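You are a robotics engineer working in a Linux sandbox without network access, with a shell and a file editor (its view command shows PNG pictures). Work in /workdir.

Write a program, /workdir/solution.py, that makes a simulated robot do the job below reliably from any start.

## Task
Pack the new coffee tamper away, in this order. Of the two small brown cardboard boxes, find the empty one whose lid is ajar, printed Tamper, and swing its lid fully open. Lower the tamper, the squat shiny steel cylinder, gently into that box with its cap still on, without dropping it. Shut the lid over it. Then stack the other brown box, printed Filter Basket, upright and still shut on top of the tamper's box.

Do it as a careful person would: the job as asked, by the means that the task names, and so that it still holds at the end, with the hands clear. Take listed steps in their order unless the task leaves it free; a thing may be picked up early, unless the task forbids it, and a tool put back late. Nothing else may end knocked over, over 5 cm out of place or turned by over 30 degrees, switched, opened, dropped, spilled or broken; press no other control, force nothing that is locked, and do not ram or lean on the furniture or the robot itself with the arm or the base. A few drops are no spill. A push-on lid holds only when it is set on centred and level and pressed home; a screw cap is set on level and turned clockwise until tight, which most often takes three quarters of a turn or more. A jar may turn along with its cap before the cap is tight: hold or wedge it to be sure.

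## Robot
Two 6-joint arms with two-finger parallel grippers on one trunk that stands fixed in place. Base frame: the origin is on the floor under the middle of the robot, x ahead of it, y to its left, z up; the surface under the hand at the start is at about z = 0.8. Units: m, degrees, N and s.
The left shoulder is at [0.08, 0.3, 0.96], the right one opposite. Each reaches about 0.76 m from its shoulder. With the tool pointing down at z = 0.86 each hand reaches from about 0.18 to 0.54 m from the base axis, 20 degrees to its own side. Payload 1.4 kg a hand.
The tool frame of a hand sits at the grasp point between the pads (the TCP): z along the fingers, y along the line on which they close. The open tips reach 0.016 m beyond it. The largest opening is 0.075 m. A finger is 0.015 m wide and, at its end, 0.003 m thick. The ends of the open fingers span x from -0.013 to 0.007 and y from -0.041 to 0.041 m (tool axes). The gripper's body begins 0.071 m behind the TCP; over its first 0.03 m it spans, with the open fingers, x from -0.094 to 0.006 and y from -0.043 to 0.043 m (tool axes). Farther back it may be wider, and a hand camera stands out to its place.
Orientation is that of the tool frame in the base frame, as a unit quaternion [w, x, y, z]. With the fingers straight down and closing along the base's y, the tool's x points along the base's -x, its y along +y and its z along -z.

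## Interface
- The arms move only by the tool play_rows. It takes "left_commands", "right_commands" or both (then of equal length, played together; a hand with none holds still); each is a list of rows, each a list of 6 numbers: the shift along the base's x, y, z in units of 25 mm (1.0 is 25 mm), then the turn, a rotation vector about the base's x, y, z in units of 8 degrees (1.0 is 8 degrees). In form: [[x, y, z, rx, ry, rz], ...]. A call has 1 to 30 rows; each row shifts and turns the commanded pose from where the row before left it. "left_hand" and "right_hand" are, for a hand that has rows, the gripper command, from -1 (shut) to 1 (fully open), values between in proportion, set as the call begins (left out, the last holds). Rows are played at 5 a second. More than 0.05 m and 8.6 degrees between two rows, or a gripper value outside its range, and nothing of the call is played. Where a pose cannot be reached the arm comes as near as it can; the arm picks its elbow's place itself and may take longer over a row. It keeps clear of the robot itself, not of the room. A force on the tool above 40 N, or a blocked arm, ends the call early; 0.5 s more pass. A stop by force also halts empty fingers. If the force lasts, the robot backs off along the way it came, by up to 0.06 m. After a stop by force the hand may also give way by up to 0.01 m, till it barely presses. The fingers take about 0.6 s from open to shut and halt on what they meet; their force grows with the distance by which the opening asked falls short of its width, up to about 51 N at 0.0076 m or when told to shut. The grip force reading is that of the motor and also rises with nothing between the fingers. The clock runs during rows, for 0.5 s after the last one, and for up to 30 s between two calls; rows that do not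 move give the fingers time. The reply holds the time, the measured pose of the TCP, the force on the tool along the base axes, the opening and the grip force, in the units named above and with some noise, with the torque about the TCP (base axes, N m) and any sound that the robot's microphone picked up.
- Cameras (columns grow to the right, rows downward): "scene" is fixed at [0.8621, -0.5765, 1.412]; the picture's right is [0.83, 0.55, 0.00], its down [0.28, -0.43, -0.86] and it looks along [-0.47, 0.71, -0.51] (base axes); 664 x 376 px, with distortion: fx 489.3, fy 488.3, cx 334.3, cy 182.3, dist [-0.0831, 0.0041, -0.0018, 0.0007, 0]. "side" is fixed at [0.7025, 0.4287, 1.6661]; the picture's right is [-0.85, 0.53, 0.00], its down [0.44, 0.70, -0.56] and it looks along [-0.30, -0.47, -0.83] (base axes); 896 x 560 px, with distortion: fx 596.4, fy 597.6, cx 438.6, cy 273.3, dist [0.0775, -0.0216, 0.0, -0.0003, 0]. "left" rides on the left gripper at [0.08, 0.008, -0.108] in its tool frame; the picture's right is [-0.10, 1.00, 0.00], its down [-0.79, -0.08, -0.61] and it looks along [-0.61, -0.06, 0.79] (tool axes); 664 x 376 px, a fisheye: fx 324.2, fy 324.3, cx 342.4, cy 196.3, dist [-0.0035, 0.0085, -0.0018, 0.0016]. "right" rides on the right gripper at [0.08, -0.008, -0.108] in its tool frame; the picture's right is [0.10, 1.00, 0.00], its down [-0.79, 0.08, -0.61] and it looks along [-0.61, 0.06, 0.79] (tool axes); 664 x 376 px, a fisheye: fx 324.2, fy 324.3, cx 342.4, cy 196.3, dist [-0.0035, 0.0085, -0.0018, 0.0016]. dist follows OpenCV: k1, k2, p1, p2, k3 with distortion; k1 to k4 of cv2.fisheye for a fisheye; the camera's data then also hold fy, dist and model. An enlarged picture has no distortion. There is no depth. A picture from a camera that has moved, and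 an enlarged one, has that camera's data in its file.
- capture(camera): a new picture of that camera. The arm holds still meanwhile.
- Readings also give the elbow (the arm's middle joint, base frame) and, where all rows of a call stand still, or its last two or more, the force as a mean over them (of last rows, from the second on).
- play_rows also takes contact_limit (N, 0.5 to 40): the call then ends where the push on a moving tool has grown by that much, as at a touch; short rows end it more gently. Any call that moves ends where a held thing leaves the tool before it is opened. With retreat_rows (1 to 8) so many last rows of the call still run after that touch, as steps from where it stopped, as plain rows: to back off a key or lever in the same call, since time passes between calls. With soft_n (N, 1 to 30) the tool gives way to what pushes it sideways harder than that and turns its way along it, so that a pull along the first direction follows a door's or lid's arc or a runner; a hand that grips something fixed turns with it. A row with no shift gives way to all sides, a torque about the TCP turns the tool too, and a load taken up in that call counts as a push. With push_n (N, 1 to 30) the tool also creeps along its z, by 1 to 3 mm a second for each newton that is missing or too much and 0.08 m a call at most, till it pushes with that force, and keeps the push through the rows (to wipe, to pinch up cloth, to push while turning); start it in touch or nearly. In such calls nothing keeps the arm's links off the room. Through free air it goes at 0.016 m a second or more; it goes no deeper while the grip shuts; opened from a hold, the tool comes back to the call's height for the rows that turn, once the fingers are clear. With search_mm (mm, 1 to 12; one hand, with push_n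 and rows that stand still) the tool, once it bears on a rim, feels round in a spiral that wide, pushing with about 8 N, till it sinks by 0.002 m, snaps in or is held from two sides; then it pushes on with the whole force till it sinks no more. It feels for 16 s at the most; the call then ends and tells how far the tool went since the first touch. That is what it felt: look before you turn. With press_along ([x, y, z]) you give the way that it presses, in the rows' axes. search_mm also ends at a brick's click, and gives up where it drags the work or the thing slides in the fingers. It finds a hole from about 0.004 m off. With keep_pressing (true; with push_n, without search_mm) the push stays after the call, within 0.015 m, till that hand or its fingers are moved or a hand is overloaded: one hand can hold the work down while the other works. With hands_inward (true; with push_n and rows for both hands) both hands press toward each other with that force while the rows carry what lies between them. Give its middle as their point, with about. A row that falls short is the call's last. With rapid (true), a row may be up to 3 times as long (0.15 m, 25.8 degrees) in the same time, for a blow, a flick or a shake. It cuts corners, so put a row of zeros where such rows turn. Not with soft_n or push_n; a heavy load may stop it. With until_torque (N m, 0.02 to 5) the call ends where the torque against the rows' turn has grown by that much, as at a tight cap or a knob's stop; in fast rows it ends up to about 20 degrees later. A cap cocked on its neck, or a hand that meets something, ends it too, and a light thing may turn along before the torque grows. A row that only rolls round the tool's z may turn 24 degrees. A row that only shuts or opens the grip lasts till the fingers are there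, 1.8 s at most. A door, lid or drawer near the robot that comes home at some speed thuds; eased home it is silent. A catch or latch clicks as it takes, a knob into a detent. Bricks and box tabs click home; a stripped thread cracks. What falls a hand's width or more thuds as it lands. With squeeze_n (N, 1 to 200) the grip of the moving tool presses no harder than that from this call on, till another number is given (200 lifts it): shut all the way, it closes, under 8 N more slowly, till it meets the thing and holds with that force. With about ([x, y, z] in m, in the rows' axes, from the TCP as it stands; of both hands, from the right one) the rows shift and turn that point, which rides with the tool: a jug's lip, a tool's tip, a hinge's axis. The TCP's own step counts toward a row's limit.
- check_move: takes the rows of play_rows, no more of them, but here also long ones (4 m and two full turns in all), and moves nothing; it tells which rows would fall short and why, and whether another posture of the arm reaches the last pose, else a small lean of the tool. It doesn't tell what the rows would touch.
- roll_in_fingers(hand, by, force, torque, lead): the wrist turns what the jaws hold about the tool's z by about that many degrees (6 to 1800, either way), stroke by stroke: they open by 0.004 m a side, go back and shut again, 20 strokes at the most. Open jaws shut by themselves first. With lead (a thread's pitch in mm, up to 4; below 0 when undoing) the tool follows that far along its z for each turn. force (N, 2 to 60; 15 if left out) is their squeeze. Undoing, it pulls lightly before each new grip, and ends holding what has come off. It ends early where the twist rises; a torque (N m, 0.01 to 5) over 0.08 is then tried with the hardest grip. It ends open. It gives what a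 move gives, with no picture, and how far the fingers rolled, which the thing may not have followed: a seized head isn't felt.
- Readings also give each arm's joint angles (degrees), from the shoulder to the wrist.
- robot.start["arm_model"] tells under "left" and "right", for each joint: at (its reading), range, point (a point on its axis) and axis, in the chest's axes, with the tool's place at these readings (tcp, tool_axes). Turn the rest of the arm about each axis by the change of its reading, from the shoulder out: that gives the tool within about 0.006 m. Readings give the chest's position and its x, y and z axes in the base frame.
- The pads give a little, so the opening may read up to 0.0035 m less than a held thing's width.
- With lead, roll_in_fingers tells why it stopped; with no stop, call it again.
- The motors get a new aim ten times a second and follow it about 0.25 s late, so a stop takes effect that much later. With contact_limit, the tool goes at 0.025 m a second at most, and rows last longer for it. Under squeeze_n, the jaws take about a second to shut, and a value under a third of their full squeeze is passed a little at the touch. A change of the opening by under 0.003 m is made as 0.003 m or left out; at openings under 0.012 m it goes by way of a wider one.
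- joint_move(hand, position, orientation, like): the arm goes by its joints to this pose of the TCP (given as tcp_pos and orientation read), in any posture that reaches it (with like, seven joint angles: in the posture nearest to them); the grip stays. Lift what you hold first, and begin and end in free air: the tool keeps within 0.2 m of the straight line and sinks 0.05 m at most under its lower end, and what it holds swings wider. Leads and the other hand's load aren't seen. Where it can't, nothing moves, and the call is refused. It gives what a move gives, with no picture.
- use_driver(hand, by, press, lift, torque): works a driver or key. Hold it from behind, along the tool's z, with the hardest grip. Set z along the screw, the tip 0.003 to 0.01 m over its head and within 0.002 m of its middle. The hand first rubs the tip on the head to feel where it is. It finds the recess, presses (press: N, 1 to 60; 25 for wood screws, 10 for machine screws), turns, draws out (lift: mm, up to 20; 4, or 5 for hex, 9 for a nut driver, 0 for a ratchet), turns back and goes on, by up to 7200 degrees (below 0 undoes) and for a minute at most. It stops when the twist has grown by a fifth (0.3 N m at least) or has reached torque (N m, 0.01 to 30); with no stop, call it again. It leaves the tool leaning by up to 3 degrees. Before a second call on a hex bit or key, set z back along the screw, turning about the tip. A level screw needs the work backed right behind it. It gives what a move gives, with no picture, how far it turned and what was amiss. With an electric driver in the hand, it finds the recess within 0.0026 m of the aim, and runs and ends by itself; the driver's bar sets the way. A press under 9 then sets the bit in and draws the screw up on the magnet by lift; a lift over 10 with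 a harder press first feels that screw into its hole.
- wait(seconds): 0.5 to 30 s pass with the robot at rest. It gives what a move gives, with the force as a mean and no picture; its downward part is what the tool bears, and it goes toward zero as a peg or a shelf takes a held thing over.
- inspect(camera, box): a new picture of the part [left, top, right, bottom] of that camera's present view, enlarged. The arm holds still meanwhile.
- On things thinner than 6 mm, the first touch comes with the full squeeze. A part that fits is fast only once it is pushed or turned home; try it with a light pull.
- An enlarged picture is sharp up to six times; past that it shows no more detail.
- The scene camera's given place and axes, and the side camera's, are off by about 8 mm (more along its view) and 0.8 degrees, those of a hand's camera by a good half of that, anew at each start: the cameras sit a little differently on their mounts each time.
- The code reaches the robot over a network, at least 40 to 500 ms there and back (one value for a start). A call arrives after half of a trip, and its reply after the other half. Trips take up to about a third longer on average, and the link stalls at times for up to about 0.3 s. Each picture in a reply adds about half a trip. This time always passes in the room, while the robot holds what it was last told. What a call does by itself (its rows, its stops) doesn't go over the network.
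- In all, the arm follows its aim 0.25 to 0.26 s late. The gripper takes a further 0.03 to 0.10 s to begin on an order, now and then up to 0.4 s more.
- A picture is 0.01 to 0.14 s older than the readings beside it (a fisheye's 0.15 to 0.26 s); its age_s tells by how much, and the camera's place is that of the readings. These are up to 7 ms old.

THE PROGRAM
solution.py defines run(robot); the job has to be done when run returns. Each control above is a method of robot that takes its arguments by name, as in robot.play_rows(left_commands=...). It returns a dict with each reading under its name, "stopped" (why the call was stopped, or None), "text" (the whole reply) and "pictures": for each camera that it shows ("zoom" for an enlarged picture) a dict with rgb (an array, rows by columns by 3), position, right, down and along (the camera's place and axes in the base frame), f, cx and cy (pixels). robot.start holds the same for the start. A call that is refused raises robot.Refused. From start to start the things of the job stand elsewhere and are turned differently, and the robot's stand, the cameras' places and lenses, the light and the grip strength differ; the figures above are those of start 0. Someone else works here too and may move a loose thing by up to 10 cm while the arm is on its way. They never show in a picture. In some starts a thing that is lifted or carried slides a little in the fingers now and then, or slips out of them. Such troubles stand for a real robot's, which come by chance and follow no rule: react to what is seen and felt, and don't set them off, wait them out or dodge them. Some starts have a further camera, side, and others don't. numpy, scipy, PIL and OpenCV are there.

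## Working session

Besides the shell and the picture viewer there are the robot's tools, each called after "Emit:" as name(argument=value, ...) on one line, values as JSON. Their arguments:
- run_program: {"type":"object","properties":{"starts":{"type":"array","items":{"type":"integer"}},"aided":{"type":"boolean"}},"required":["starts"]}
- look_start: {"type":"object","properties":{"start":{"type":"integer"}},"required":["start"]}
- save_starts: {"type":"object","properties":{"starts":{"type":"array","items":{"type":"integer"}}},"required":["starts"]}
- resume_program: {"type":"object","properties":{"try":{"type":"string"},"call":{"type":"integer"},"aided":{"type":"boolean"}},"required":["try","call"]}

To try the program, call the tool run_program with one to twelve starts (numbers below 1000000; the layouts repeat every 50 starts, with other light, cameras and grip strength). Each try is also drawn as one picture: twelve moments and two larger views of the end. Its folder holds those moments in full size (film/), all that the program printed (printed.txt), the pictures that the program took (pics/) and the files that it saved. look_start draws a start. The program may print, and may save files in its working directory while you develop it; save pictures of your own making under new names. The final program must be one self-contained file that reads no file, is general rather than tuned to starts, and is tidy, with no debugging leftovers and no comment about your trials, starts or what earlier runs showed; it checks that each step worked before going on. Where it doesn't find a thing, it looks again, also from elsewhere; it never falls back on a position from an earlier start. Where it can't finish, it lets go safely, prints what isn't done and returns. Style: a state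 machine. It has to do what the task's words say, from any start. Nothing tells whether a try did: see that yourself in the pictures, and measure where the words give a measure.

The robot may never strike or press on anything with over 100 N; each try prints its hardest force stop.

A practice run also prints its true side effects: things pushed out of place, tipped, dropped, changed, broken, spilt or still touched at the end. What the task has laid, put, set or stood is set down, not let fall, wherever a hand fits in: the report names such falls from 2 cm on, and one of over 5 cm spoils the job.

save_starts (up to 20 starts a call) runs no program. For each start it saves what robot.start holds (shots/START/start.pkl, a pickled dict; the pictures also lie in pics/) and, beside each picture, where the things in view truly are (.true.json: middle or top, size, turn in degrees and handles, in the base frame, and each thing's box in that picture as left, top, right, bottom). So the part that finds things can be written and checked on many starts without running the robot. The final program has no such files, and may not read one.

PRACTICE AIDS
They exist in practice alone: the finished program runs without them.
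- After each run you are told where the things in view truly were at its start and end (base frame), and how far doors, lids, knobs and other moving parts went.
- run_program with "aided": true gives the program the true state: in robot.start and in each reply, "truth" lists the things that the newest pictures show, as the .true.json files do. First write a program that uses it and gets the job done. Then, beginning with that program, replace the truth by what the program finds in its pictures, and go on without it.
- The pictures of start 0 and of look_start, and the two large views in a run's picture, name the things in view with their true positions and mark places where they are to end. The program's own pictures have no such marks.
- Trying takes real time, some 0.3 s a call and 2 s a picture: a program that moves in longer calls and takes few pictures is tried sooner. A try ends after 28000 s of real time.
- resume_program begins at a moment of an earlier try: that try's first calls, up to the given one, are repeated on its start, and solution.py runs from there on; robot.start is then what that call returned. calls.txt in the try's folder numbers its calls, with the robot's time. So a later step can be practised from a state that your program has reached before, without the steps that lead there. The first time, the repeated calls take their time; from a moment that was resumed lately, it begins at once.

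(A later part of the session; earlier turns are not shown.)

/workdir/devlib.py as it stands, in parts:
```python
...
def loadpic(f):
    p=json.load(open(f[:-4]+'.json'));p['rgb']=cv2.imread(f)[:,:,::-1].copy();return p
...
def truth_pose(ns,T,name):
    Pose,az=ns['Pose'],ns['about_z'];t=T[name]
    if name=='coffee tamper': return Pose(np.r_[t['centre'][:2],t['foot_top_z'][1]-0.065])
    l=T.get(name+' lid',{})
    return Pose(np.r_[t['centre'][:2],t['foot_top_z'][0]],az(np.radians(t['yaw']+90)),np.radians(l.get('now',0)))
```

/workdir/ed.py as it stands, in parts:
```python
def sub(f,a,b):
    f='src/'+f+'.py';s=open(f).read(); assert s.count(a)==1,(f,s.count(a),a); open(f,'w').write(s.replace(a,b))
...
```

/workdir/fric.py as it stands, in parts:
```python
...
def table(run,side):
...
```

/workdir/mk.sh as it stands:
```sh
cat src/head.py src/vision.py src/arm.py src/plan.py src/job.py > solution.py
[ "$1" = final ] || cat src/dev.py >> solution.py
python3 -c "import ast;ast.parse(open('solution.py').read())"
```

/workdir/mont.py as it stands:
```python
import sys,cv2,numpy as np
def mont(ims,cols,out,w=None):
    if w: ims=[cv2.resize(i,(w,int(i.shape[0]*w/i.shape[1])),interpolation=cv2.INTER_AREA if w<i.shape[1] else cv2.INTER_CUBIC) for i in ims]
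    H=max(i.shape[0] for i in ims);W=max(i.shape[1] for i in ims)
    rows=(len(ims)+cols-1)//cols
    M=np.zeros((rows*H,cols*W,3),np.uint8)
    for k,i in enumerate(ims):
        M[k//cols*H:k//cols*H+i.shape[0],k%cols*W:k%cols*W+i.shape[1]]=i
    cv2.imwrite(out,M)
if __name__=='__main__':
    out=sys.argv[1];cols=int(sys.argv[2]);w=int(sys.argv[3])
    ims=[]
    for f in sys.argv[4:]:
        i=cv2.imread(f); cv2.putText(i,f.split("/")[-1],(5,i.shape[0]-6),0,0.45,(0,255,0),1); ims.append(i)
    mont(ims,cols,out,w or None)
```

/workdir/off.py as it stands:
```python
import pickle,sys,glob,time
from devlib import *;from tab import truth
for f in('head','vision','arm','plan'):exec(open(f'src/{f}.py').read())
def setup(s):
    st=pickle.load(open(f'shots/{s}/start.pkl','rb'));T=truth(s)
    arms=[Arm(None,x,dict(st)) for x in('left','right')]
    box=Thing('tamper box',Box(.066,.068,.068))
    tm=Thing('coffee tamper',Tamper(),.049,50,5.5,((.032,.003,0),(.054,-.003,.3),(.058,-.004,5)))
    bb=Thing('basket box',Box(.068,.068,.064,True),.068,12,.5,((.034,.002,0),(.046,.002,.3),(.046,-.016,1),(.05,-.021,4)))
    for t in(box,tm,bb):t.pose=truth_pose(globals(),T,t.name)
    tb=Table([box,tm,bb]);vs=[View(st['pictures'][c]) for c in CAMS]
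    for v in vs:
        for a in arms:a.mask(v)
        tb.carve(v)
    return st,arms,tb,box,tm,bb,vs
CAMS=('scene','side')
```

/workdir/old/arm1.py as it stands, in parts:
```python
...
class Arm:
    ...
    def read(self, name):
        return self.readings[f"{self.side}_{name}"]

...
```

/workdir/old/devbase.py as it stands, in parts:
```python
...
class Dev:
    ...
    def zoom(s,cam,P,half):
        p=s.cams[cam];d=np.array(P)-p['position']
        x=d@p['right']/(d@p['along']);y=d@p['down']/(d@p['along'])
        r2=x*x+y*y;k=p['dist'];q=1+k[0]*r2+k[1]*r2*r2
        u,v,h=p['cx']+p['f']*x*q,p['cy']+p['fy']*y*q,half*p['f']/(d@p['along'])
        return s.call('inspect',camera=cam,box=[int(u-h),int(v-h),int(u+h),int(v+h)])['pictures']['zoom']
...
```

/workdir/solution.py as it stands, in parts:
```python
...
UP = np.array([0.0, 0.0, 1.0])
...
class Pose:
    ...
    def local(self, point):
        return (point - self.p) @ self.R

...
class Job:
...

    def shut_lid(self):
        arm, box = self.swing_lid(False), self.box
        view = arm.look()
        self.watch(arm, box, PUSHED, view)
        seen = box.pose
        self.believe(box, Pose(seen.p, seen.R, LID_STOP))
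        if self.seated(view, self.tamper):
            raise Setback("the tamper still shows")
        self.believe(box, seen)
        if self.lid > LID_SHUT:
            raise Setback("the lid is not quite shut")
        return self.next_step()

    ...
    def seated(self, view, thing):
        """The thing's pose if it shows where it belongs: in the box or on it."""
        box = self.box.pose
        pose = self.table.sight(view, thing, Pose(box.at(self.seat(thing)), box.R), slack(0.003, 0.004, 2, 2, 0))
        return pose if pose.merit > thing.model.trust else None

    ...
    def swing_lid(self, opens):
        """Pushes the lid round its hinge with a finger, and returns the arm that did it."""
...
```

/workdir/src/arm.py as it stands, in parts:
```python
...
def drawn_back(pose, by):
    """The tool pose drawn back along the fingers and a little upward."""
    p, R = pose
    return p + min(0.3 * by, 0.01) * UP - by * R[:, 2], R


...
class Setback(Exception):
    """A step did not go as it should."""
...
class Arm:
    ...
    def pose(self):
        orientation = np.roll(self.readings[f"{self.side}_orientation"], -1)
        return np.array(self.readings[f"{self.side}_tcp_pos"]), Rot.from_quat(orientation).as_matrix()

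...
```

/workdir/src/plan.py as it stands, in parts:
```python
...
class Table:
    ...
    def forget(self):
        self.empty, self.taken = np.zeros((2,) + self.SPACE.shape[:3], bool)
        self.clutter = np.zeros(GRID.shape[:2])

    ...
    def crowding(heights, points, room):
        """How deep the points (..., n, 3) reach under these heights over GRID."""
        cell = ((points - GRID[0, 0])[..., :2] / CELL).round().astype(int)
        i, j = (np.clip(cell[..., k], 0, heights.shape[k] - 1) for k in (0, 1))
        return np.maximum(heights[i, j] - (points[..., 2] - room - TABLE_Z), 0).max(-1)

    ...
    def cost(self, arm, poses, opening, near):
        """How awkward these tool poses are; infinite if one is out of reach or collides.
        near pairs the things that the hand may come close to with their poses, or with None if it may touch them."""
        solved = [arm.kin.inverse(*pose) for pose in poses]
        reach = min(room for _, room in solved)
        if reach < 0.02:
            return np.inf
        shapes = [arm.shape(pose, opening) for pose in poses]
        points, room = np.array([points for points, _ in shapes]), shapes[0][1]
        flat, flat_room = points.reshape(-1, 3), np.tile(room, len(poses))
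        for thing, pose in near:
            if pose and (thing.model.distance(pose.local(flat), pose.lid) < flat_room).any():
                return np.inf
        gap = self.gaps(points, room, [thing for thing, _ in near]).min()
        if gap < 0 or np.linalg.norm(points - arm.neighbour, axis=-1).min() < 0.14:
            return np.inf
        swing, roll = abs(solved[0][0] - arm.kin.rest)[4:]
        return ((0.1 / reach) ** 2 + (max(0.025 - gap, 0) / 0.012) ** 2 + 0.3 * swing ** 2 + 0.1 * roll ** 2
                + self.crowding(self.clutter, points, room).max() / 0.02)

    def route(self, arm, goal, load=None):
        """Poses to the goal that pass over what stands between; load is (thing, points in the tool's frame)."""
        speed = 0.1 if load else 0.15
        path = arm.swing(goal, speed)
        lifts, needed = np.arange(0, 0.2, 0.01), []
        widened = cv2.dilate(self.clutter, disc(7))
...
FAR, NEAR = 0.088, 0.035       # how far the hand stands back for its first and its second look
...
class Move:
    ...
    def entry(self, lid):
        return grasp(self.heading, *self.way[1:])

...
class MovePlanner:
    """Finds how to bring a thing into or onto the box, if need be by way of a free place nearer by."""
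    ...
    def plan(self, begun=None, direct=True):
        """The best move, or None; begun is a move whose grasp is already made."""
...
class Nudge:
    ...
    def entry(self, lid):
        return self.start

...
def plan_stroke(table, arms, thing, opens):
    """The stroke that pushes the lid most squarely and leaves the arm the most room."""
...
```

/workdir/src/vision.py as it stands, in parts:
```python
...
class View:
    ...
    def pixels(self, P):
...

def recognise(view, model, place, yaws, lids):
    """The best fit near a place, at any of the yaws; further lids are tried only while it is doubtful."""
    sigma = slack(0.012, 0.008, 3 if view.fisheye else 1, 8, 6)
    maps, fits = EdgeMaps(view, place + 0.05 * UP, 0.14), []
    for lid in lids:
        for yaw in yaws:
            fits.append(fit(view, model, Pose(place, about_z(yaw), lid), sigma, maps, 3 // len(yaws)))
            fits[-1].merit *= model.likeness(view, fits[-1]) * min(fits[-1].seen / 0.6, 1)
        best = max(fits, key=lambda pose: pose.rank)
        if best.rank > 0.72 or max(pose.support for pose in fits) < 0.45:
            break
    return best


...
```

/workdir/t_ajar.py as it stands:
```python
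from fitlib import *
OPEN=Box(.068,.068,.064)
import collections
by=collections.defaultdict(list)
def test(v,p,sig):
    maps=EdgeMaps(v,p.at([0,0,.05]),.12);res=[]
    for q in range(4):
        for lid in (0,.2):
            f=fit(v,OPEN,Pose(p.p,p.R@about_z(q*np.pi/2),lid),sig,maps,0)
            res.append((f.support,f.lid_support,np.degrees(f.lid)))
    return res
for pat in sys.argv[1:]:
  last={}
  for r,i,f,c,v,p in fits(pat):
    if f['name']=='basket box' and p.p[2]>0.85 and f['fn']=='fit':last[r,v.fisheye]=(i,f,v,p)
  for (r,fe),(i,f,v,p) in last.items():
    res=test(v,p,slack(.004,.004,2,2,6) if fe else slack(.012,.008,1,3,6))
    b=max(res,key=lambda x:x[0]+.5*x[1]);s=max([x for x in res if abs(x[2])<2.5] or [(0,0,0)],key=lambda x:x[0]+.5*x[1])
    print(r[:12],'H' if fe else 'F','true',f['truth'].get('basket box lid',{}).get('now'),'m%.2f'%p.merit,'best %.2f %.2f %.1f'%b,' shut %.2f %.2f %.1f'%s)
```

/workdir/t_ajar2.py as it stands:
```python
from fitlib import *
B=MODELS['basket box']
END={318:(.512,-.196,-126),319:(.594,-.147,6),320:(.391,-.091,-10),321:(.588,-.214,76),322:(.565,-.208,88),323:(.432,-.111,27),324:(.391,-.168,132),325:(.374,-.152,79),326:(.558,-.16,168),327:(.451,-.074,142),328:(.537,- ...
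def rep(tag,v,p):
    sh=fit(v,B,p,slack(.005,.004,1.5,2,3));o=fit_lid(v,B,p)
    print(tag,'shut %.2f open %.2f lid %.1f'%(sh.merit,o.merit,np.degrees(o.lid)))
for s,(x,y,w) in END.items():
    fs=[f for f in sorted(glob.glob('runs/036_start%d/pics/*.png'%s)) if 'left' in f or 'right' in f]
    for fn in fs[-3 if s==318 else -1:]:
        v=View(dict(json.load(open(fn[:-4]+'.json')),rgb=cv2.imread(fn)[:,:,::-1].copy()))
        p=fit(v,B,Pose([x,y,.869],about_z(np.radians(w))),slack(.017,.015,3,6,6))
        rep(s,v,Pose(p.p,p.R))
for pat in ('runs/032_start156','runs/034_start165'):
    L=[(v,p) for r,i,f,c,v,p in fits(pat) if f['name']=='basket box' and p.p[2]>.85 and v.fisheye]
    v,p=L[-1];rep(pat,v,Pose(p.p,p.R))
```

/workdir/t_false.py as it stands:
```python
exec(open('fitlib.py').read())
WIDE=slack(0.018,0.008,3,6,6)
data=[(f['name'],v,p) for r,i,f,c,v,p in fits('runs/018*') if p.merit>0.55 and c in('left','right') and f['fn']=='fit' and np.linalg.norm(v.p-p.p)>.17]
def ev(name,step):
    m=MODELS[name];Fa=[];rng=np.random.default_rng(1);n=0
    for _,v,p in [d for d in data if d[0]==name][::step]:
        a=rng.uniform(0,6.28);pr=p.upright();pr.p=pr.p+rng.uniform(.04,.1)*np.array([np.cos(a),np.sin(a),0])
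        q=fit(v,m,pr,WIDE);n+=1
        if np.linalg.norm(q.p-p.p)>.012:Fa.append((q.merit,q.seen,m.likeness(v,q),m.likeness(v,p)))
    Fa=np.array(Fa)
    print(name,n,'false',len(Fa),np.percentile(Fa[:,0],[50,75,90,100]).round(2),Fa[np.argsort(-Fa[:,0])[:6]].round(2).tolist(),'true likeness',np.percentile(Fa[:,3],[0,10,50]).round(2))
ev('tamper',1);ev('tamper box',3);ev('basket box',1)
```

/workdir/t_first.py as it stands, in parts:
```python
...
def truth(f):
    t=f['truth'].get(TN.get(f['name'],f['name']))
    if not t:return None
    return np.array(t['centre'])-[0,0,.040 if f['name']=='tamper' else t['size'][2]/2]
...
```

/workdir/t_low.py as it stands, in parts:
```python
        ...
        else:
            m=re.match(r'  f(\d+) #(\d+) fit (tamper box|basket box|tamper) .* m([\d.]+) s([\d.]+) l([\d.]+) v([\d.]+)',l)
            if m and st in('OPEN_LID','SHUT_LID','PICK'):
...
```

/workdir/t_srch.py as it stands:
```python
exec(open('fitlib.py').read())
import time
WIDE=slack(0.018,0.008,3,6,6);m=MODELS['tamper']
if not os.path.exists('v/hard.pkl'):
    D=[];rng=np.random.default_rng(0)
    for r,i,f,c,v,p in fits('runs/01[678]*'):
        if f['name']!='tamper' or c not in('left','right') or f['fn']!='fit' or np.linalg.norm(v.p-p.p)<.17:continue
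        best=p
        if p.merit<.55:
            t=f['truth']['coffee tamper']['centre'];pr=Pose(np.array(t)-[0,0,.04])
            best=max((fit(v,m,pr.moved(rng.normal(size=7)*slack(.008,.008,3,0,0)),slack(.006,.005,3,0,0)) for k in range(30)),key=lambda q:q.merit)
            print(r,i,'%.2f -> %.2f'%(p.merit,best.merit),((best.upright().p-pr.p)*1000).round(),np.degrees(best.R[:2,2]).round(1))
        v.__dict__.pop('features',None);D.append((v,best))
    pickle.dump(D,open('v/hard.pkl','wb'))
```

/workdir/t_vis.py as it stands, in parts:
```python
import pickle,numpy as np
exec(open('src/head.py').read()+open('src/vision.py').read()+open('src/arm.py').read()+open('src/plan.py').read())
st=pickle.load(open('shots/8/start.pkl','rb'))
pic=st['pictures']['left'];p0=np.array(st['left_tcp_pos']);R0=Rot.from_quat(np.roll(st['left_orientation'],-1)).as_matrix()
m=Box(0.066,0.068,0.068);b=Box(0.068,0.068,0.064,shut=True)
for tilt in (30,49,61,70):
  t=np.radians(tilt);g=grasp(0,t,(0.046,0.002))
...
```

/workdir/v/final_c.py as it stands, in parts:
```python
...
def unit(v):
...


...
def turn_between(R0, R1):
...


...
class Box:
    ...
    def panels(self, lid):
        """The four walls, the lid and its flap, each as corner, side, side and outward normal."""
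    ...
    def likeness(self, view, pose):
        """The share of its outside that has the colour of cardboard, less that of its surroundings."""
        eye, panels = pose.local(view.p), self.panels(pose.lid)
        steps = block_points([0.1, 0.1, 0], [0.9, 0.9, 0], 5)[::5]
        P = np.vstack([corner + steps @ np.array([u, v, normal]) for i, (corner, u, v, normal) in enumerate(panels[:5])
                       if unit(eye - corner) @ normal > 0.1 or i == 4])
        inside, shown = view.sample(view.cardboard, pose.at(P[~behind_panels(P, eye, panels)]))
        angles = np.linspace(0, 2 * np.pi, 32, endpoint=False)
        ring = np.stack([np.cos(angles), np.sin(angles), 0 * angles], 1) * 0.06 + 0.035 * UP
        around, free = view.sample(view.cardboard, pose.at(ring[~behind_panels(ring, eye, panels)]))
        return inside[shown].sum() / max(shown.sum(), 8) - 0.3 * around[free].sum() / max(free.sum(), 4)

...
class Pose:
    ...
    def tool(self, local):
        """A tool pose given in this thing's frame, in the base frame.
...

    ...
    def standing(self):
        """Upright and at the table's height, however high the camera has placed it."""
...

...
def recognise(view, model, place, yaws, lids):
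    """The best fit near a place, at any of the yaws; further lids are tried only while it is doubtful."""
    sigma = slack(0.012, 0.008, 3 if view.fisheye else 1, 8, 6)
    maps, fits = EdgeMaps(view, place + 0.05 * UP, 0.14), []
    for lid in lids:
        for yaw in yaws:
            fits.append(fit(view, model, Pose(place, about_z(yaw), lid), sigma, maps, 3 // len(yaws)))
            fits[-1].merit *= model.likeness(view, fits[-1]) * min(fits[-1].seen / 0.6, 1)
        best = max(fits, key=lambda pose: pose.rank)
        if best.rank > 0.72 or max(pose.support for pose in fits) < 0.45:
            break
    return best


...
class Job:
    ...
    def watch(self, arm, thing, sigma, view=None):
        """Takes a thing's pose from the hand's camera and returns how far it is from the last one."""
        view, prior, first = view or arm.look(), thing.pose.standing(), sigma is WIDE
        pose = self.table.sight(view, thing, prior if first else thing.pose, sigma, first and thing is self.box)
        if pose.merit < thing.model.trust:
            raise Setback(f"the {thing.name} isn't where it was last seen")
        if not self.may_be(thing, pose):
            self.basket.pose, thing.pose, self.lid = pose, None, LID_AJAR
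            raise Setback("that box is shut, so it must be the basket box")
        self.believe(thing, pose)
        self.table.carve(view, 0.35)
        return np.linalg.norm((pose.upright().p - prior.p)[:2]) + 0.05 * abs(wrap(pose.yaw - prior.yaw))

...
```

View /workdir/v/m.png

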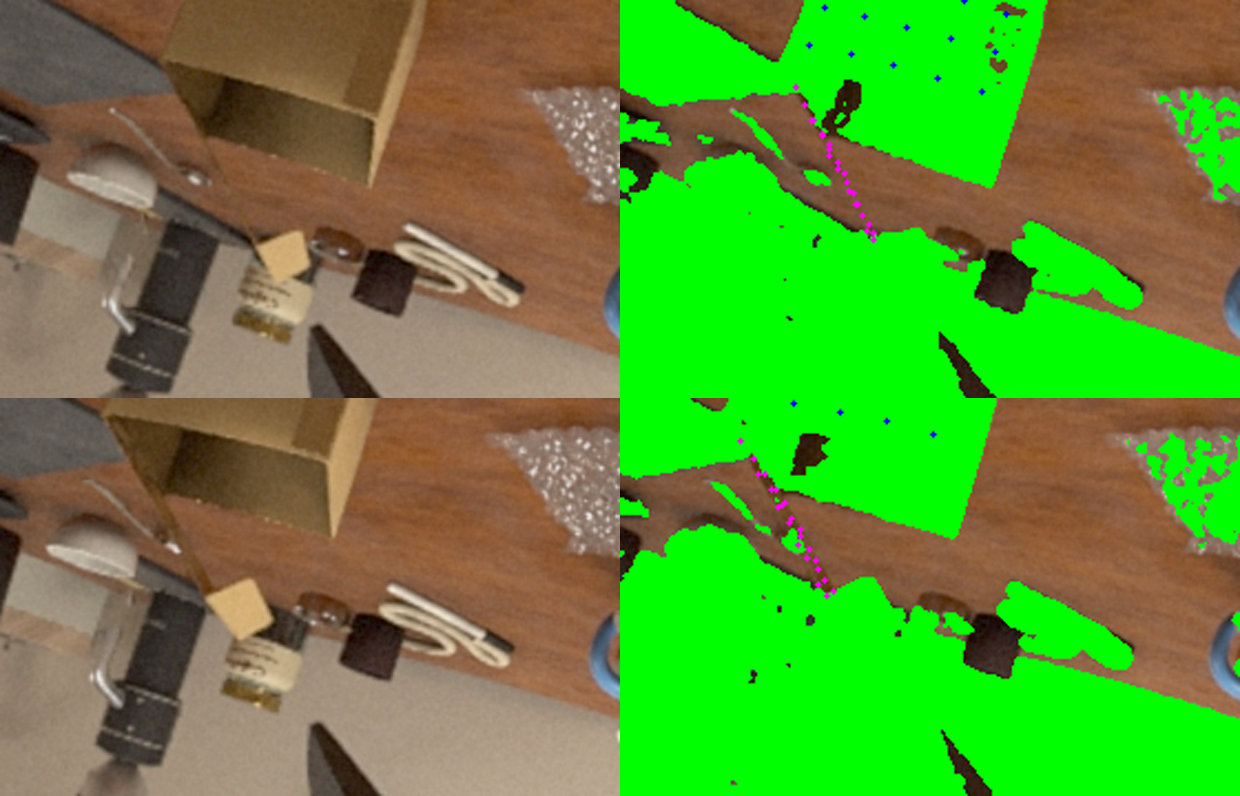

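```bash
cd /workdir; cat ed.py; mkdir -p v/src_c; cp src/*.py v/src_c/; sed -n 16,28p src/plan.py; sed -n 161,244p src/plan.py; grep -l "\.find(\|survey" t_*.py; wc -l t_vis.py t_srch.py t_false.py t_ajar.py t_ajar2.py; ls shots | wc -l
```

```text
def sub(f,a,b):
    f='src/'+f+'.py';s=open(f).read(); assert s.count(a)==1,(f,s.count(a),a); open(f,'w').write(s.replace(a,b))
def between(f,a,b,new):
    f='src/'+f+'.py';s=open(f).read(); assert s.count(a)==1,(f,s.count(a),a); i=s.index(a); j=s.index(b,i+1) if b else len(s); open(f,'w').write(s[:i]+new+s[j:])
class Table:
    """The things of the job, and how high everything else on the table may be."""

    SPACE = GRID + np.arange(0, 0.111, 0.01)[:, None, None, None] * UP

    def __init__(self, things):
        self.things = things
        self.forget()

    def forget(self):
        self.empty, self.taken = np.zeros((2,) + self.SPACE.shape[:3], bool)
        self.clutter = np.zeros(GRID.shape[:2])

class MovePlanner:
    """Finds how to bring a thing into or onto the box, if need be by way of a free place nearer by."""

    def __init__(self, table, arms, thing, box):
        self.table, self.arms, self.thing, self.box = table, arms, thing, box
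        self.into = isinstance(thing.model, Tamper)
        self.ways = [(arm, tilt, hold) for arm in arms for tilt in TILTS for hold in thing.holds]

    def best_heading(self, way, pose, headings, lift, opening, near=()):
        """The least cost and its heading; headings maps each to a cost of its own."""
        arm, tilt, hold = way
        results = []
        for heading, extra in headings.items():
            tool = pose.tool(grasp(heading, tilt, hold))
            poses = [tool, raised(tool, lift), drawn_back(tool, FAR)]
            results.append((extra + self.table.cost(arm, poses, opening, [(self.thing, pose), *near]), heading))
        return min(results, default=(np.inf, 0.0))

    def on_table(self, way, pose):
        if self.into:
            headings = way[0].heading_to(pose.p) - pose.yaw + np.radians([0, -12, 12, -24, 24])
        else:
            headings = np.radians([0, 90, 180, 270])
        return self.best_heading(way, pose, dict.fromkeys(headings, way[2][2]), 0.035, MAX_OPENING)

    def at_box(self, way):
        _, tilt, hold = way
        box, model = self.box.pose.standing(), self.box.model
        pose = Pose(box.at(model.seat(self.into)), box.R)
        if not self.into:
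            headings = dict.fromkeys(np.radians([0, 90, 180, 270]), 0.0)
            return self.best_heading(way, pose, headings, 0.03, MAX_OPENING, [(self.box, box)])
        if hold[0] < Tamper.shoulder or tilt > np.radians(50):
            return np.inf, 0.0
        room = {heading: self.finger_room(grasp(heading, tilt, hold)) for heading in np.radians(range(0, 360, 45))}
        headings = {heading: (max(0.0015 - spare, 0) / 0.0012) ** 2 + ((tilt - 0.25) / 0.35) ** 2
                    for heading, spare in room.items() if spare > -0.0005}
        return self.best_heading(way, pose, headings, 0.08, self.thing.width, [(self.box, box)])

    def finger_room(self, tool):
        """The room between the box's walls and the fingers as they let go of the tamper in it."""
        model, heights = self.box.model, np.arange(0.016, -0.012, -0.001)
        fingers = np.vstack([finger_points(self.thing.width + RELEASE, side, heights) for side in (1, -1)])
        x, y, z = (model.seat(True) + tool[0] + fingers @ tool[1].T).T
        return np.minimum(model.a - abs(x), model.b - abs(y))[z < model.height].min() - model.WALL

    def plan(self, begun=None, direct=True):
        """The best move, or None; begun is a move whose grasp is already made."""
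        start = self.thing.pose.standing()
        picks = {begun.way: (0.0, begun.heading)} if begun else {way: self.on_table(way, start) for way in self.ways}
        ends = {way: self.at_box(way) for way in self.ways}
        moves = [self.move(way, picks[way], ends[way], None) for way in picks if direct]
        first = sorted(picks, key=lambda way: picks[way][0])[:4]
        second = sorted(ends, key=lambda way: ends[way][0] + way[2][2])[:4]
        if np.isfinite(picks[first[0]][0] + ends[second[0]][0]):
            moves += self.by_way_of_table(first, second, picks, ends)
        return min((move for move in moves if move), key=lambda move: move.cost, default=None)

    @staticmethod
    def move(way, pick, end, place, extra=0.0):
        cost = pick[0] + end[0] + extra + 0.3 * way[0].resting
        if np.isfinite(cost):
            return Move(cost, way, pick[1], end[1] - pick[1], place)

    def by_way_of_table(self, first, second, picks, ends):
        """Moves to a free place from which the thing can be taken anew and brought to the box."""
        spots, rooms = self.table.free_places()
        detour = np.linalg.norm(spots - self.thing.pose.p, axis=1) + np.linalg.norm(spots - self.box.pose.p, axis=1)
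        extra = 1.0 + detour + np.maximum(0.1 - rooms, 0) / 0.04
        stretch = np.maximum(first[0][0].distance_to(spots), second[0][0].distance_to(spots))
        for i in np.argsort(extra + 20 * np.maximum(stretch - 0.48, 0))[:8]:
            for yaw in np.radians([0] if self.into else [0, 30, 60]):
                place = Pose(spots[i], about_z(yaw))
                onward = min(self.on_table(way, place)[0] + ends[way][0] for way in second)
                for way in first:
                    sag = 40 * max(way[0].distance_to(place.p) - 0.55, 0)
                    cost = extra[i] + sag + onward - way[2][2]
                    yield self.move(way, picks[way], self.on_table(way, place), place, cost)


# ---------------------------------------------------------------- planning a push that turns a far box

SKEW_LEFT = np.radians(14)      # turning a box further than this pushes it off more than it gains

  21 t_vis.py
  14 t_srch.py
  12 t_false.py
  19 t_ajar.py
  15 t_ajar2.py
  81 total
76
```

```bash
cd /workdir; python - <<'E'
from ed import *
sub('vision','''        P = np.vstack([corner + steps @ np.array([u, v, normal]) for i, (corner, u, v, normal) in enumerate(panels[:5])
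                       if unit(eye - corner) @ normal > 0.1 or i == 4])
''','''        P = np.vstack([corner + steps @ np.array([u, v, normal]) for corner, u, v, normal in panels[:5]])
        *walls, lid = (unit(eye - corner) @ normal for corner, _, _, normal in panels[:5])
        P = P[np.repeat(np.r_[walls, abs(lid)] > 0.1, len(steps))]
''')
sub('vision','''    """The best fit near a place, at any of the yaws; further lids are tried only while it is doubtful."""''',
'''    """The best fit near a place, at any of the yaws. Further lids are tried only while it is doubtful and,
    unless the yaw is known, only if something like the thing shows there."""''')
sub('vision','''        if best.rank > 0.72 or max(pose.support for pose in fits) < 0.45:''',
'''        if best.rank > 0.72 or len(yaws) > 1 and max(pose.support for pose in fits) < 0.45:''')
sub('plan','''        self.things = things
        self.forget()
''','''        self.things = things
        self.blind_spots = []       # tool poses from which a hand's camera didn't find what it looked for
        self.forget()
''')
sub('plan','''        return ((0.1 / reach) ** 2 + (max(0.025 - gap, 0) / 0.012) ** 2 + 0.3 * swing ** 2 + 0.1 * roll ** 2
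                + self.crowding(self.clutter, points, room).max() / 0.02)
''','''        return ((0.1 / reach) ** 2 + (max(0.025 - gap, 0) / 0.012) ** 2 + 0.3 * swing ** 2 + 0.1 * roll ** 2
                + self.crowding(self.clutter, points, room).max() / 0.02 + 1.5 * self.blindness(poses))

    def blindness(self, poses):
        """How many looks from about these tool poses have been in vain, so that the next is taken from elsewhere."""
        return sum(max(math.exp(-np.sum((p - q) ** 2) / 0.04 ** 2 - np.sum((R - S) ** 2) / 0.4 ** 2) for p, R in poses)
                   for q, S in self.blind_spots)
''')
sub('job','''        if pose.merit < thing.model.trust:
            raise Setback(f"the {thing.name} isn't where it was last seen")
''','''        if pose.merit < thing.model.trust:
            self.table.blind_spots.append(arm.pose)
            raise Setback(f"the {thing.name} isn't where it was last seen")
''')
E
grep -n "def pose" -B1 -A5 src/arm.py; python t_616.py | head -7
cat > t_blind.py <<'E'
exec(open('off.py').read())
for s in(16,18,30,1,44):
    st,arms,tb,box,tm,bb,vs=setup(s);out=[];last=None
    for i in range(5):
        k=plan_stroke(tb,arms,box,True);pose=drawn_back(box.pose.tool(k.entry(box.pose.lid)),FAR)
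        out.append('%s t%.0f o%.0f d%.0f'%(k.arm.side[0],np.degrees(np.arccos(-k.R[2,2])),np.degrees(k.overhang),np.degrees(np.linalg.norm(turn_between(pose[1],last[1]))) if last else 0));last=pose
        tb.blind_spots.append(pose)
    print(s,'stroke',out);tb.blind_spots=[];box.pose.lid=np.radians(150);out=[]
    for i in range(4):
        m=MovePlanner(tb,arms,tm,box).plan();pose=drawn_back(tm.pose.standing().tool(m.entry(0)),FAR)
        out.append('%s t%.0f h%.0f c%.1f'%(m.arm.side[0],np.degrees(m.way[1]),np.degrees(m.heading),m.cost));tb.blind_spots.append(pose)
    print(s,'pick',out,flush=True)
E
python t_blind.py; cat t_vis.py; cat devlib.py | head -30
```

```text
176-    @property
177:    def pose(self):
178-        orientation = np.roll(self.readings[f"{self.side}_orientation"], -1)
179-        return np.array(self.readings[f"{self.side}_tcp_pos"]), Rot.from_quat(orientation).as_matrix()
180-
181-    @property
182-    def opening(self):
18 [ 580. -112.  785.] m0.76 s0.76 l0.73 v0.79 like 0.91 | 18 [ 580. -112.  785.] m0.76 s0.76 l0.73 v0.79 like 0.91 | 
32 [ 579. -112.  786.] m0.77 s0.77 l0.71 v0.79 like 0.80 | 32 [ 579. -111.  786.] m0.77 s0.77 l0.72 v0.79 like 0.80 | 
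46 [ 580. -112.  785.] m0.77 s0.77 l0.80 v0.79 like 1.00 | 46 [ 580. -112.  785.] m0.78 s0.78 l0.81 v0.79 like 1.00 | 
48 [ 580. -108.  786.] m0.82 s0.82 l0.83 v0.69 like 0.38 | 48 [ 580. -108.  786.] m0.82 s0.82 l0.82 v0.69 like 0.38 | 
62 [ 579. -112.  785.] m0.79 s0.79 l0.83 v0.79 like 1.00 | 62 [ 579. -112.  785.] m0.79 s0.79 l0.82 v0.79 like 1.00 | 
64 [ 581. -109.  785.] m0.81 s0.81 l0.86 v0.69 like 1.00 | 64 [ 581. -109.  785.] m0.81 s0.81 l0.86 v0.69 like 1.00 | 
67 [ 579. -113.  788.] m0.76 s0.76 l0.74 v0.80 like 0.35 | 67 [ 579. -113.  788.] m0.77 s0.77 l0.74 v0.80 like 0.35 | 
16 stroke ['l t62 o-16 d0', 'l t61 o-9 d14', 'l t62 o-4 d29', 'l t49 o-18 d103', 'l t70 o-18 d76']
16 pick ['l t61 h-24 c5.5', 'l t63 h-36 c6.6', 'l t63 h-12 c7.3', 'l t65 h-48 c8.2']
18 stroke ['r t30 o-7 d0', 'l t62 o-8 d32', 'l t62 o-20 d21', 'l t46 o-8 d84', 'l t70 o-16 d77']
18 pick ['r t63 h26 c3.3', 'l t61 h-24 c4.1', 'r t63 h38 c4.6', 'l t63 h-36 c4.9']
30 stroke ['r t30 o-11 d0', 'r t30 o-13 d90', 'r t46 o-7 d94', 'r t46 o-7 d19', 'r t46 o-9 d76']
30 pick ['l t58 h-9 c4.3', 'l t58 h-33 c4.7', 'l t61 h3 c5.7', 'l t61 h-45 c6.4']
1 stroke ['r t38 o-12 d0', 'r t43 o-9 d20', 'r t54 o-15 d39', 'r t65 o-17 d30', 'r t46 o-25 d21']
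1 pick ['r t61 h22 c4.2', 'r t63 h10 c5.0', 'r t63 h46 c5.1', 'r t61 h34 c5.9']
44 stroke ['l t32 o-11 d0', 'l t54 o-8 d23', 'l t30 o-13 d96', 'l t47 o-16 d85', 'l t46 o-10 d79']
44 pick ['r t63 h26 c2.8', 'r t63 h38 c3.7', 'l t63 h-12 c4.2', 'l t63 h-36 c4.4']
import pickle,numpy as np
exec(open('src/head.py').read()+open('src/vision.py').read()+open('src/arm.py').read()+open('src/plan.py').read())
st=pickle.load(open('shots/8/start.pkl','rb'))
pic=st['pictures']['left'];p0=np.array(st['left_tcp_pos']);R0=Rot.from_quat(np.roll(st['left_orientation'],-1)).as_matrix()
m=Box(0.066,0.068,0.068);b=Box(0.068,0.068,0.064,shut=True)
for tilt in (30,49,61,70):
  t=np.radians(tilt);g=grasp(0,t,(0.046,0.002))
  v=View(pic)
  tool=lambda P:p0+((P-g[0])@g[1])@R0.T
  v.block(tool(b.hull()))
  for side in (1,-1):
    for top,bottom in zip(FINGER_SECTIONS[:,0],FINGER_SECTIONS[1:,0]):v.block(p0+finger_points(0.068,side,np.linspace(top,bottom,3))@R0.T)
  eye=g[0]+g[1]@((v.p-p0)@R0)
  print('tilt',tilt)
  for h in (0.097,0.112):
   for fw in (-0.04,0,0.04,0.08):
    o=[]
    for y in (-0.16,-0.12,-0.08,0.08,0.12,0.16):
        box=Pose([-fw,-y,-h]);P,T,k,vis=m.outline(box.local(eye),0)
        o.append(v.shows(v.pixels(tool(box.at(P[vis])))).mean())
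    print('  h',h,'fw',fw,np.round(o,2))
import json,glob,pickle,cv2,numpy as np
from mont import mont
def loadpic(f):
    p=json.load(open(f[:-4]+'.json'));p['rgb']=cv2.imread(f)[:,:,::-1].copy();return p
def quatR(q):
    from scipy.spatial.transform import Rotation as Rot
    return Rot.from_quat([q[1],q[2],q[3],q[0]]).as_matrix()
def overlay(v,items,size=420,rad=0.085,text=''):
    c=v.pixels(items[0][1].at([0,0,0.055]));r=rad*v.scale(items[0][1].at([0,0,0.055]));S=size/2/r
    M=np.array([[S,0,size/2-S*c[0]],[0,S,size/2-S*c[1]]])
    im=(255*(v.rgb[:,:,::-1]/255.)**0.75).astype(np.uint8);im[v.blocked>0]=im[v.blocked>0]*0.7+np.array([60,0,0])
    im=cv2.warpAffine(im,M,(size,size),flags=cv2.INTER_CUBIC)
    for (m,p),col in zip(items,((0,255,0),(255,255,0),(255,0,255))):
        P,T,k,vis=m.outline(p.local(v.p),p.lid)
        for u in v.pixels(p.at(P[vis])): cv2.circle(im,tuple(((u@M[:,:2].T+M[:,2])*4).round().astype(int)),4,col,-1,cv2.LINE_AA,2)
    cv2.putText(im,text+' s%.2f v%.2f'%(items[0][1].support,items[0][1].seen),(3,14),0,0.45,(255,255,255),1)
    return im
def truth_pose(ns,T,name):
    Pose,az=ns['Pose'],ns['about_z'];t=T[name]
    if name=='coffee tamper': return Pose(np.r_[t['centre'][:2],t['foot_top_z'][1]-0.065])
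    l=T.get(name+' lid',{})
    return Pose(np.r_[t['centre'][:2],t['foot_top_z'][0]],az(np.radians(t['yaw']+90)),np.radians(l.get('now',0)))
```

```bash
cd /workdir; nproc; cat > t_reg.py <<'E'
import os;os.environ['OMP_NUM_THREADS']='1';os.environ['OPENBLAS_NUM_THREADS']='1'
import glob,sys,numpy as np,cv2
cv2.setNumThreads(1)
from devlib import loadpic,truth_pose;from tab import truth
from multiprocessing import Pool
NS=[]
for d in('v/src_c','src'):
    ns={};exec(open(d+'/head.py').read()+open(d+'/vision.py').read(),ns);NS.append(ns)
def one(d):
    s=int(d.split('start')[1]);T=truth(s%50);res=[]
    zs=[f for f in sorted(glob.glob(d+'/pics/*zoom.png')) if int(os.path.basename(f)[:3])<17]
    for ns in NS:
        vs=[ns['View'](loadpic(f)) for f in zs];B=ns['Box'](.066,.068,.068);K=ns['Box'](.068,.068,.064,True);r=[]
        for name in('tamper box','basket box'):
            p=np.round(truth_pose(ns,T,name).p/.01)*.01
            v=min(vs,key=lambda v:np.linalg.norm(v.pixels(p+[0,0,.05])-[v.w/2,v.h/2]))
            for m,l in((B,np.radians(45)),(K,0.)):
                q=ns['recognise'](v,m,p,m.yaws,[l]);r.append(q.rank if q.merit>.54 and(m is K or q.lid>np.radians(28)) else .45)
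        res.append((r[0],r[3],r[0]+r[3]-r[1]-r[2]))
    return s,res
with Pool() as P:R=P.map(one,[d for r in('036','037','040','041','042') for d in sorted(glob.glob(f'runs/{r}_start*'))])
A=np.array([r for _,r in R]);print('min old',A[:,0].min(0).round(2),'min new',A[:,1].min(0).round(2))
for s,r in R:
    if abs(np.subtract(*r)).max()>.02 or r[1][2]<.25:print(s,np.round(r,2).tolist())
E
timeout 560 python t_reg.py
```

```text
2
min old [0.78 0.63 0.19] min new [0.78 0.63 0.26]
319 [[0.8, 0.77, 0.5], [0.8, 0.77, 0.39]]
320 [[0.82, 0.84, 0.19], [0.89, 0.84, 0.26]]
322 [[1.02, 0.7, 0.68], [1.02, 0.7, 0.63]]
435 [[0.88, 0.83, 0.62], [0.88, 0.83, 0.59]]
439 [[0.93, 0.78, 0.54], [0.93, 0.78, 0.43]]
617 [[0.88, 0.76, 0.52], [0.88, 0.76, 0.4]]
```

```bash
cd /workdir; sh mk.sh; python -m pyflakes solution.py | head
```

```text
python3.13: No module named pyflakes
```

Emit:
run_program(starts=[654321], aided=true)

```text
start 654321: the program ran to its end; ended at 397 s after 199 calls; force stops 0; side effects: none; picture: runs/044_start654321/film.png
truly, at the start (base frame, m): tamper box lid middle [0.592, -0.213, 0.894], turned to 44.3 degrees (shut 0.0, open 150.0); coffee tamper middle [0.701, 0.008, 0.845], turned -70.0 degrees; tamper box middle [0.587, -0.212, 0.834], turned 78.0 degrees; basket box middle [0.521, 0.272, 0.832], turned 156.0 degrees; basket box lid middle [0.519, 0.268, 0.864], turned to -0.0 degrees (shut 0.0, open 150.0); tamping mat middle [0.61, -0.38, 0.803], turned -86.0 degrees; espresso cup middle [0.575, 0.46, 0.828], turned 180.0 degrees; espresso cup middle [0.59, 0.55, 0.828], turned 110.0 degrees; milk pitcher middle [0.701, 0.435, 0.847], turned 60.0 degrees; kitchen scale middle [0.63, -0.61, 0.809], turned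 -90.0 degrees; kitchen scale tare button middle [0.544, -0.665, 0.819], slid to -0.0 (shut 0.0, open 0.002); bubble wrap middle [0.694, 0.031, 0.803], its own corners [[0.645, 0.128, 0.809], [0.647, -0.067, 0.809], [0.753, -0.07, 0.803], [0.745, 0.129, 0.803]], 100% lying open; teaspoon middle [0.765, -0.41, 0.807], turned -10.0 degrees; tamper cap middle [0.701, 0.008, 0.818], turned -70.0 degrees; sugar bowl middle [0.79, -0.495, 0.82], turned -90.0 degrees
truly, at the end (base frame, m): tamper box lid middle [0.59, -0.213, 0.868], turned to -0.0 degrees (shut 0.0, open 150.0); tamper box middle [0.594, -0.214, 0.834], turned 77.0 degrees; basket box middle [0.592, -0.215, 0.901], turned 77.0 degrees; espresso cup middle [0.575, 0.46, 0.828], turned 180.0 degrees; espresso cup middle [0.59, 0.55, 0.828], turned 110.0 degrees; basket box lid middle [0.587, -0.214, 0.934], turned to -0.0 degrees (shut 0.0, open 150.0); tamping mat middle [0.61, -0.38, 0.803], turned -86.0 degrees
truly, parts that move: tamper box lid turns from 0 (shut) to 150 (open) degrees: 44.3 at the start, -0 to 150 on the way, -0 at the end; basket box lid turns from 0 (shut) to 150 (open) degrees: -0 at the start, -0 to -0 on the way, -0 at the end; kitchen scale tare button slides from 0 (shut) to 2 (open) mm: -0 at the start, -0 to -0 on the way, -0 at the end; brew lever turns from 0 (shut) to 62 (open) degrees: -0 at the start, -0 to -0 on the way, -0 at the end
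```

```bash
cd /workdir; grep -v "^    #" runs/044_start654321/out.txt | sed -n '/SHUT_LID/,/PICK/p' | tail -12 | cut -c1-170; sh mk.sh final; cp solution.py v/final_d.py; awk 'length>120' solution.py | wc -l; python -c "import ast;ast.parse(open('solution.py').read())"; diff v/final_c.py v/final_d.py
```

```text
  f43 #120 fit tamper box [ 588.  -209.6  802.5] yaw 166.7 tilt [ 2.  -1.2] lid 99.4 m0.79 s0.79 l0.77 v0.64 ERR [-1.4  1.6  2.2] y-0.3 l0.5
  f44 #122 fit tamper box [ 589.1 -209.1  800.8] yaw 166.4 tilt [ 2.2 -1.3] lid 78.6 m0.90 s0.90 l0.81 v0.64 ERR [0.3 1.9 1.5] y-0.6 l0.5
  f45 #124 fit tamper box [ 589.2 -209.9  799.8] yaw 165.7 tilt [ 2.1 -1.2] lid 53.4 m0.82 s0.82 l0.81 v0.60 ERR [-0.2  1.6  1.4] y-1.3 l0.9
  f46 #126 fit tamper box [ 589.8 -209.1  800.2] yaw 165.9 tilt [ 2.3 -1.4] lid 29.8 m0.84 s0.84 l0.80 v0.67 ERR [0.1 2.3 2.5] y-1.1 l-0.1
  f47 #136 fit tamper box [ 591.8 -211.3  800.3] yaw 165.3 tilt [ 1.7 -2.1] lid -1.1 m0.82 s0.82 l0.75 v0.74 ERR [ 1.3 -1.6  1.9] y-1.7 l-1.1
  f48 #136 fit tamper [ 592.5 -211.5  805.1] yaw 165.3 tilt [ 2.4 -0.5] lid 0.0 m0.53 s0.53 l0.50 v0.37 ERR [1.2 1.5 6.3] y-0.0 l0.0
SHUT_LID: the tamper still shows
== RECOVER #136
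== SURVEY #140
  f49 #142 rec tamper box [ 589.  -221.3  790.9] yaw 166.6 tilt [0.3 0.5] lid 5.7 m0.82 s0.84 l0.89 v1.00 ERR [-4.6 -6.9 -9.1] y-0.4 l5.7
  f50 #143 rec basket box [519.4 267.7 793.6] yaw 66.3 tilt [0.9 1.2] lid 0.0 m0.78 s0.84 l0.50 v1.00 ERR [-0.7 -3.1 -6.4] y0.3 l0.0
== PICK #144
0
343,344c343,345
<         P = np.vstack([corner + steps @ np.array([u, v, normal]) for i, (corner, u, v, normal) in enumerate(panels[:5])
<                        if unit(eye - corner) @ normal > 0.1 or i == 4])
---
>         P = np.vstack([corner + steps @ np.array([u, v, normal]) for corner, u, v, normal in panels[:5]])
>         *walls, lid = (unit(eye - corner) @ normal for corner, _, _, normal in panels[:5])
>         P = P[np.repeat(np.r_[walls, abs(lid)] > 0.1, len(steps))]
581c582,583
<     """The best fit near a place, at any of the yaws; further lids are tried only while it is doubtful."""
---
>     """The best fit near a place, at any of the yaws. Further lids are tried only while it is doubtful and,
>     unless the yaw is known, only if something like the thing shows there."""
589c591
<         if best.rank > 0.72 or max(pose.support for pose in fits) < 0.45:
---
>         if best.rank > 0.72 or len(yaws) > 1 and max(pose.support for pose in fits) < 0.45:
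987a990
>         self.blind_spots = []       # tool poses from which a hand's camera didn't find what it looked for
1069c1072,1077
<                 + self.crowding(self.clutter, points, room).max() / 0.02)
---
>                 + self.crowding(self.clutter, points, room).max() / 0.02 + 1.5 * self.blindness(poses))
> 
>     def blindness(self, poses):
>         """How many looks from about these tool poses have been in vain, so that the next is taken from elsewhere."""
>         return sum(max(math.exp(-np.sum((p - q) ** 2) / 0.04 ** 2 - np.sum((R - S) ** 2) / 0.4 ** 2) for p, R in poses)
>                    for q, S in self.blind_spots)
1767a1776
>             self.table.blind_spots.append(arm.pose)
```

```bash
cd /workdir; python - <<'E'
from ed import *
sub('job','''    def shut_lid(self):
        arm, box = self.swing_lid(False), self.box
''','''    def shut_lid(self):
        """An open box's rim looks much like a shut lid, so the tamper must not show either. That can be told only
        from above: from the side, its top looks like the lid's edges."""
        arm, box = self.swing_lid(False), self.box
''')
sub('job','''        if self.seated(view, self.tamper):
            raise Setback("the tamper still shows")
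''','''        from_above = unit(seen.local(view.p) - box.model.height * UP)[2] > 0.15
        if from_above and self.seated(view, self.tamper):
            raise Setback("the tamper still shows")
''')
E
sh mk.sh final; cp solution.py v/final_d.py; awk 'length>120' solution.py | wc -l; grep -n "def shut_lid" -A18 solution.py; python -c "import solution"
```

```text
0
1528:    def shut_lid(self):
1529-        """An open box's rim looks much like a shut lid, so the tamper must not show either. That can be told only
1530-        from above: from the side, its top looks like the lid's edges."""
1531-        arm, box = self.swing_lid(False), self.box
1532-        view = arm.look()
1533-        self.watch(arm, box, PUSHED, view)
1534-        seen = box.pose
1535-        self.believe(box, Pose(seen.p, seen.R, LID_STOP))
1536-        from_above = unit(seen.local(view.p) - box.model.height * UP)[2] > 0.15
1537-        if from_above and self.seated(view, self.tamper):
1538-            raise Setback("the tamper still shows")
1539-        self.believe(box, seen)
1540-        if self.lid > LID_SHUT:
1541-            raise Setback("the lid is not quite shut")
1542-        return self.next_step()
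1543-
1544-    def pick(self):
1545-        thing = self.cargo
1546-        move = self.close_in(thing, self.plan_move)
```

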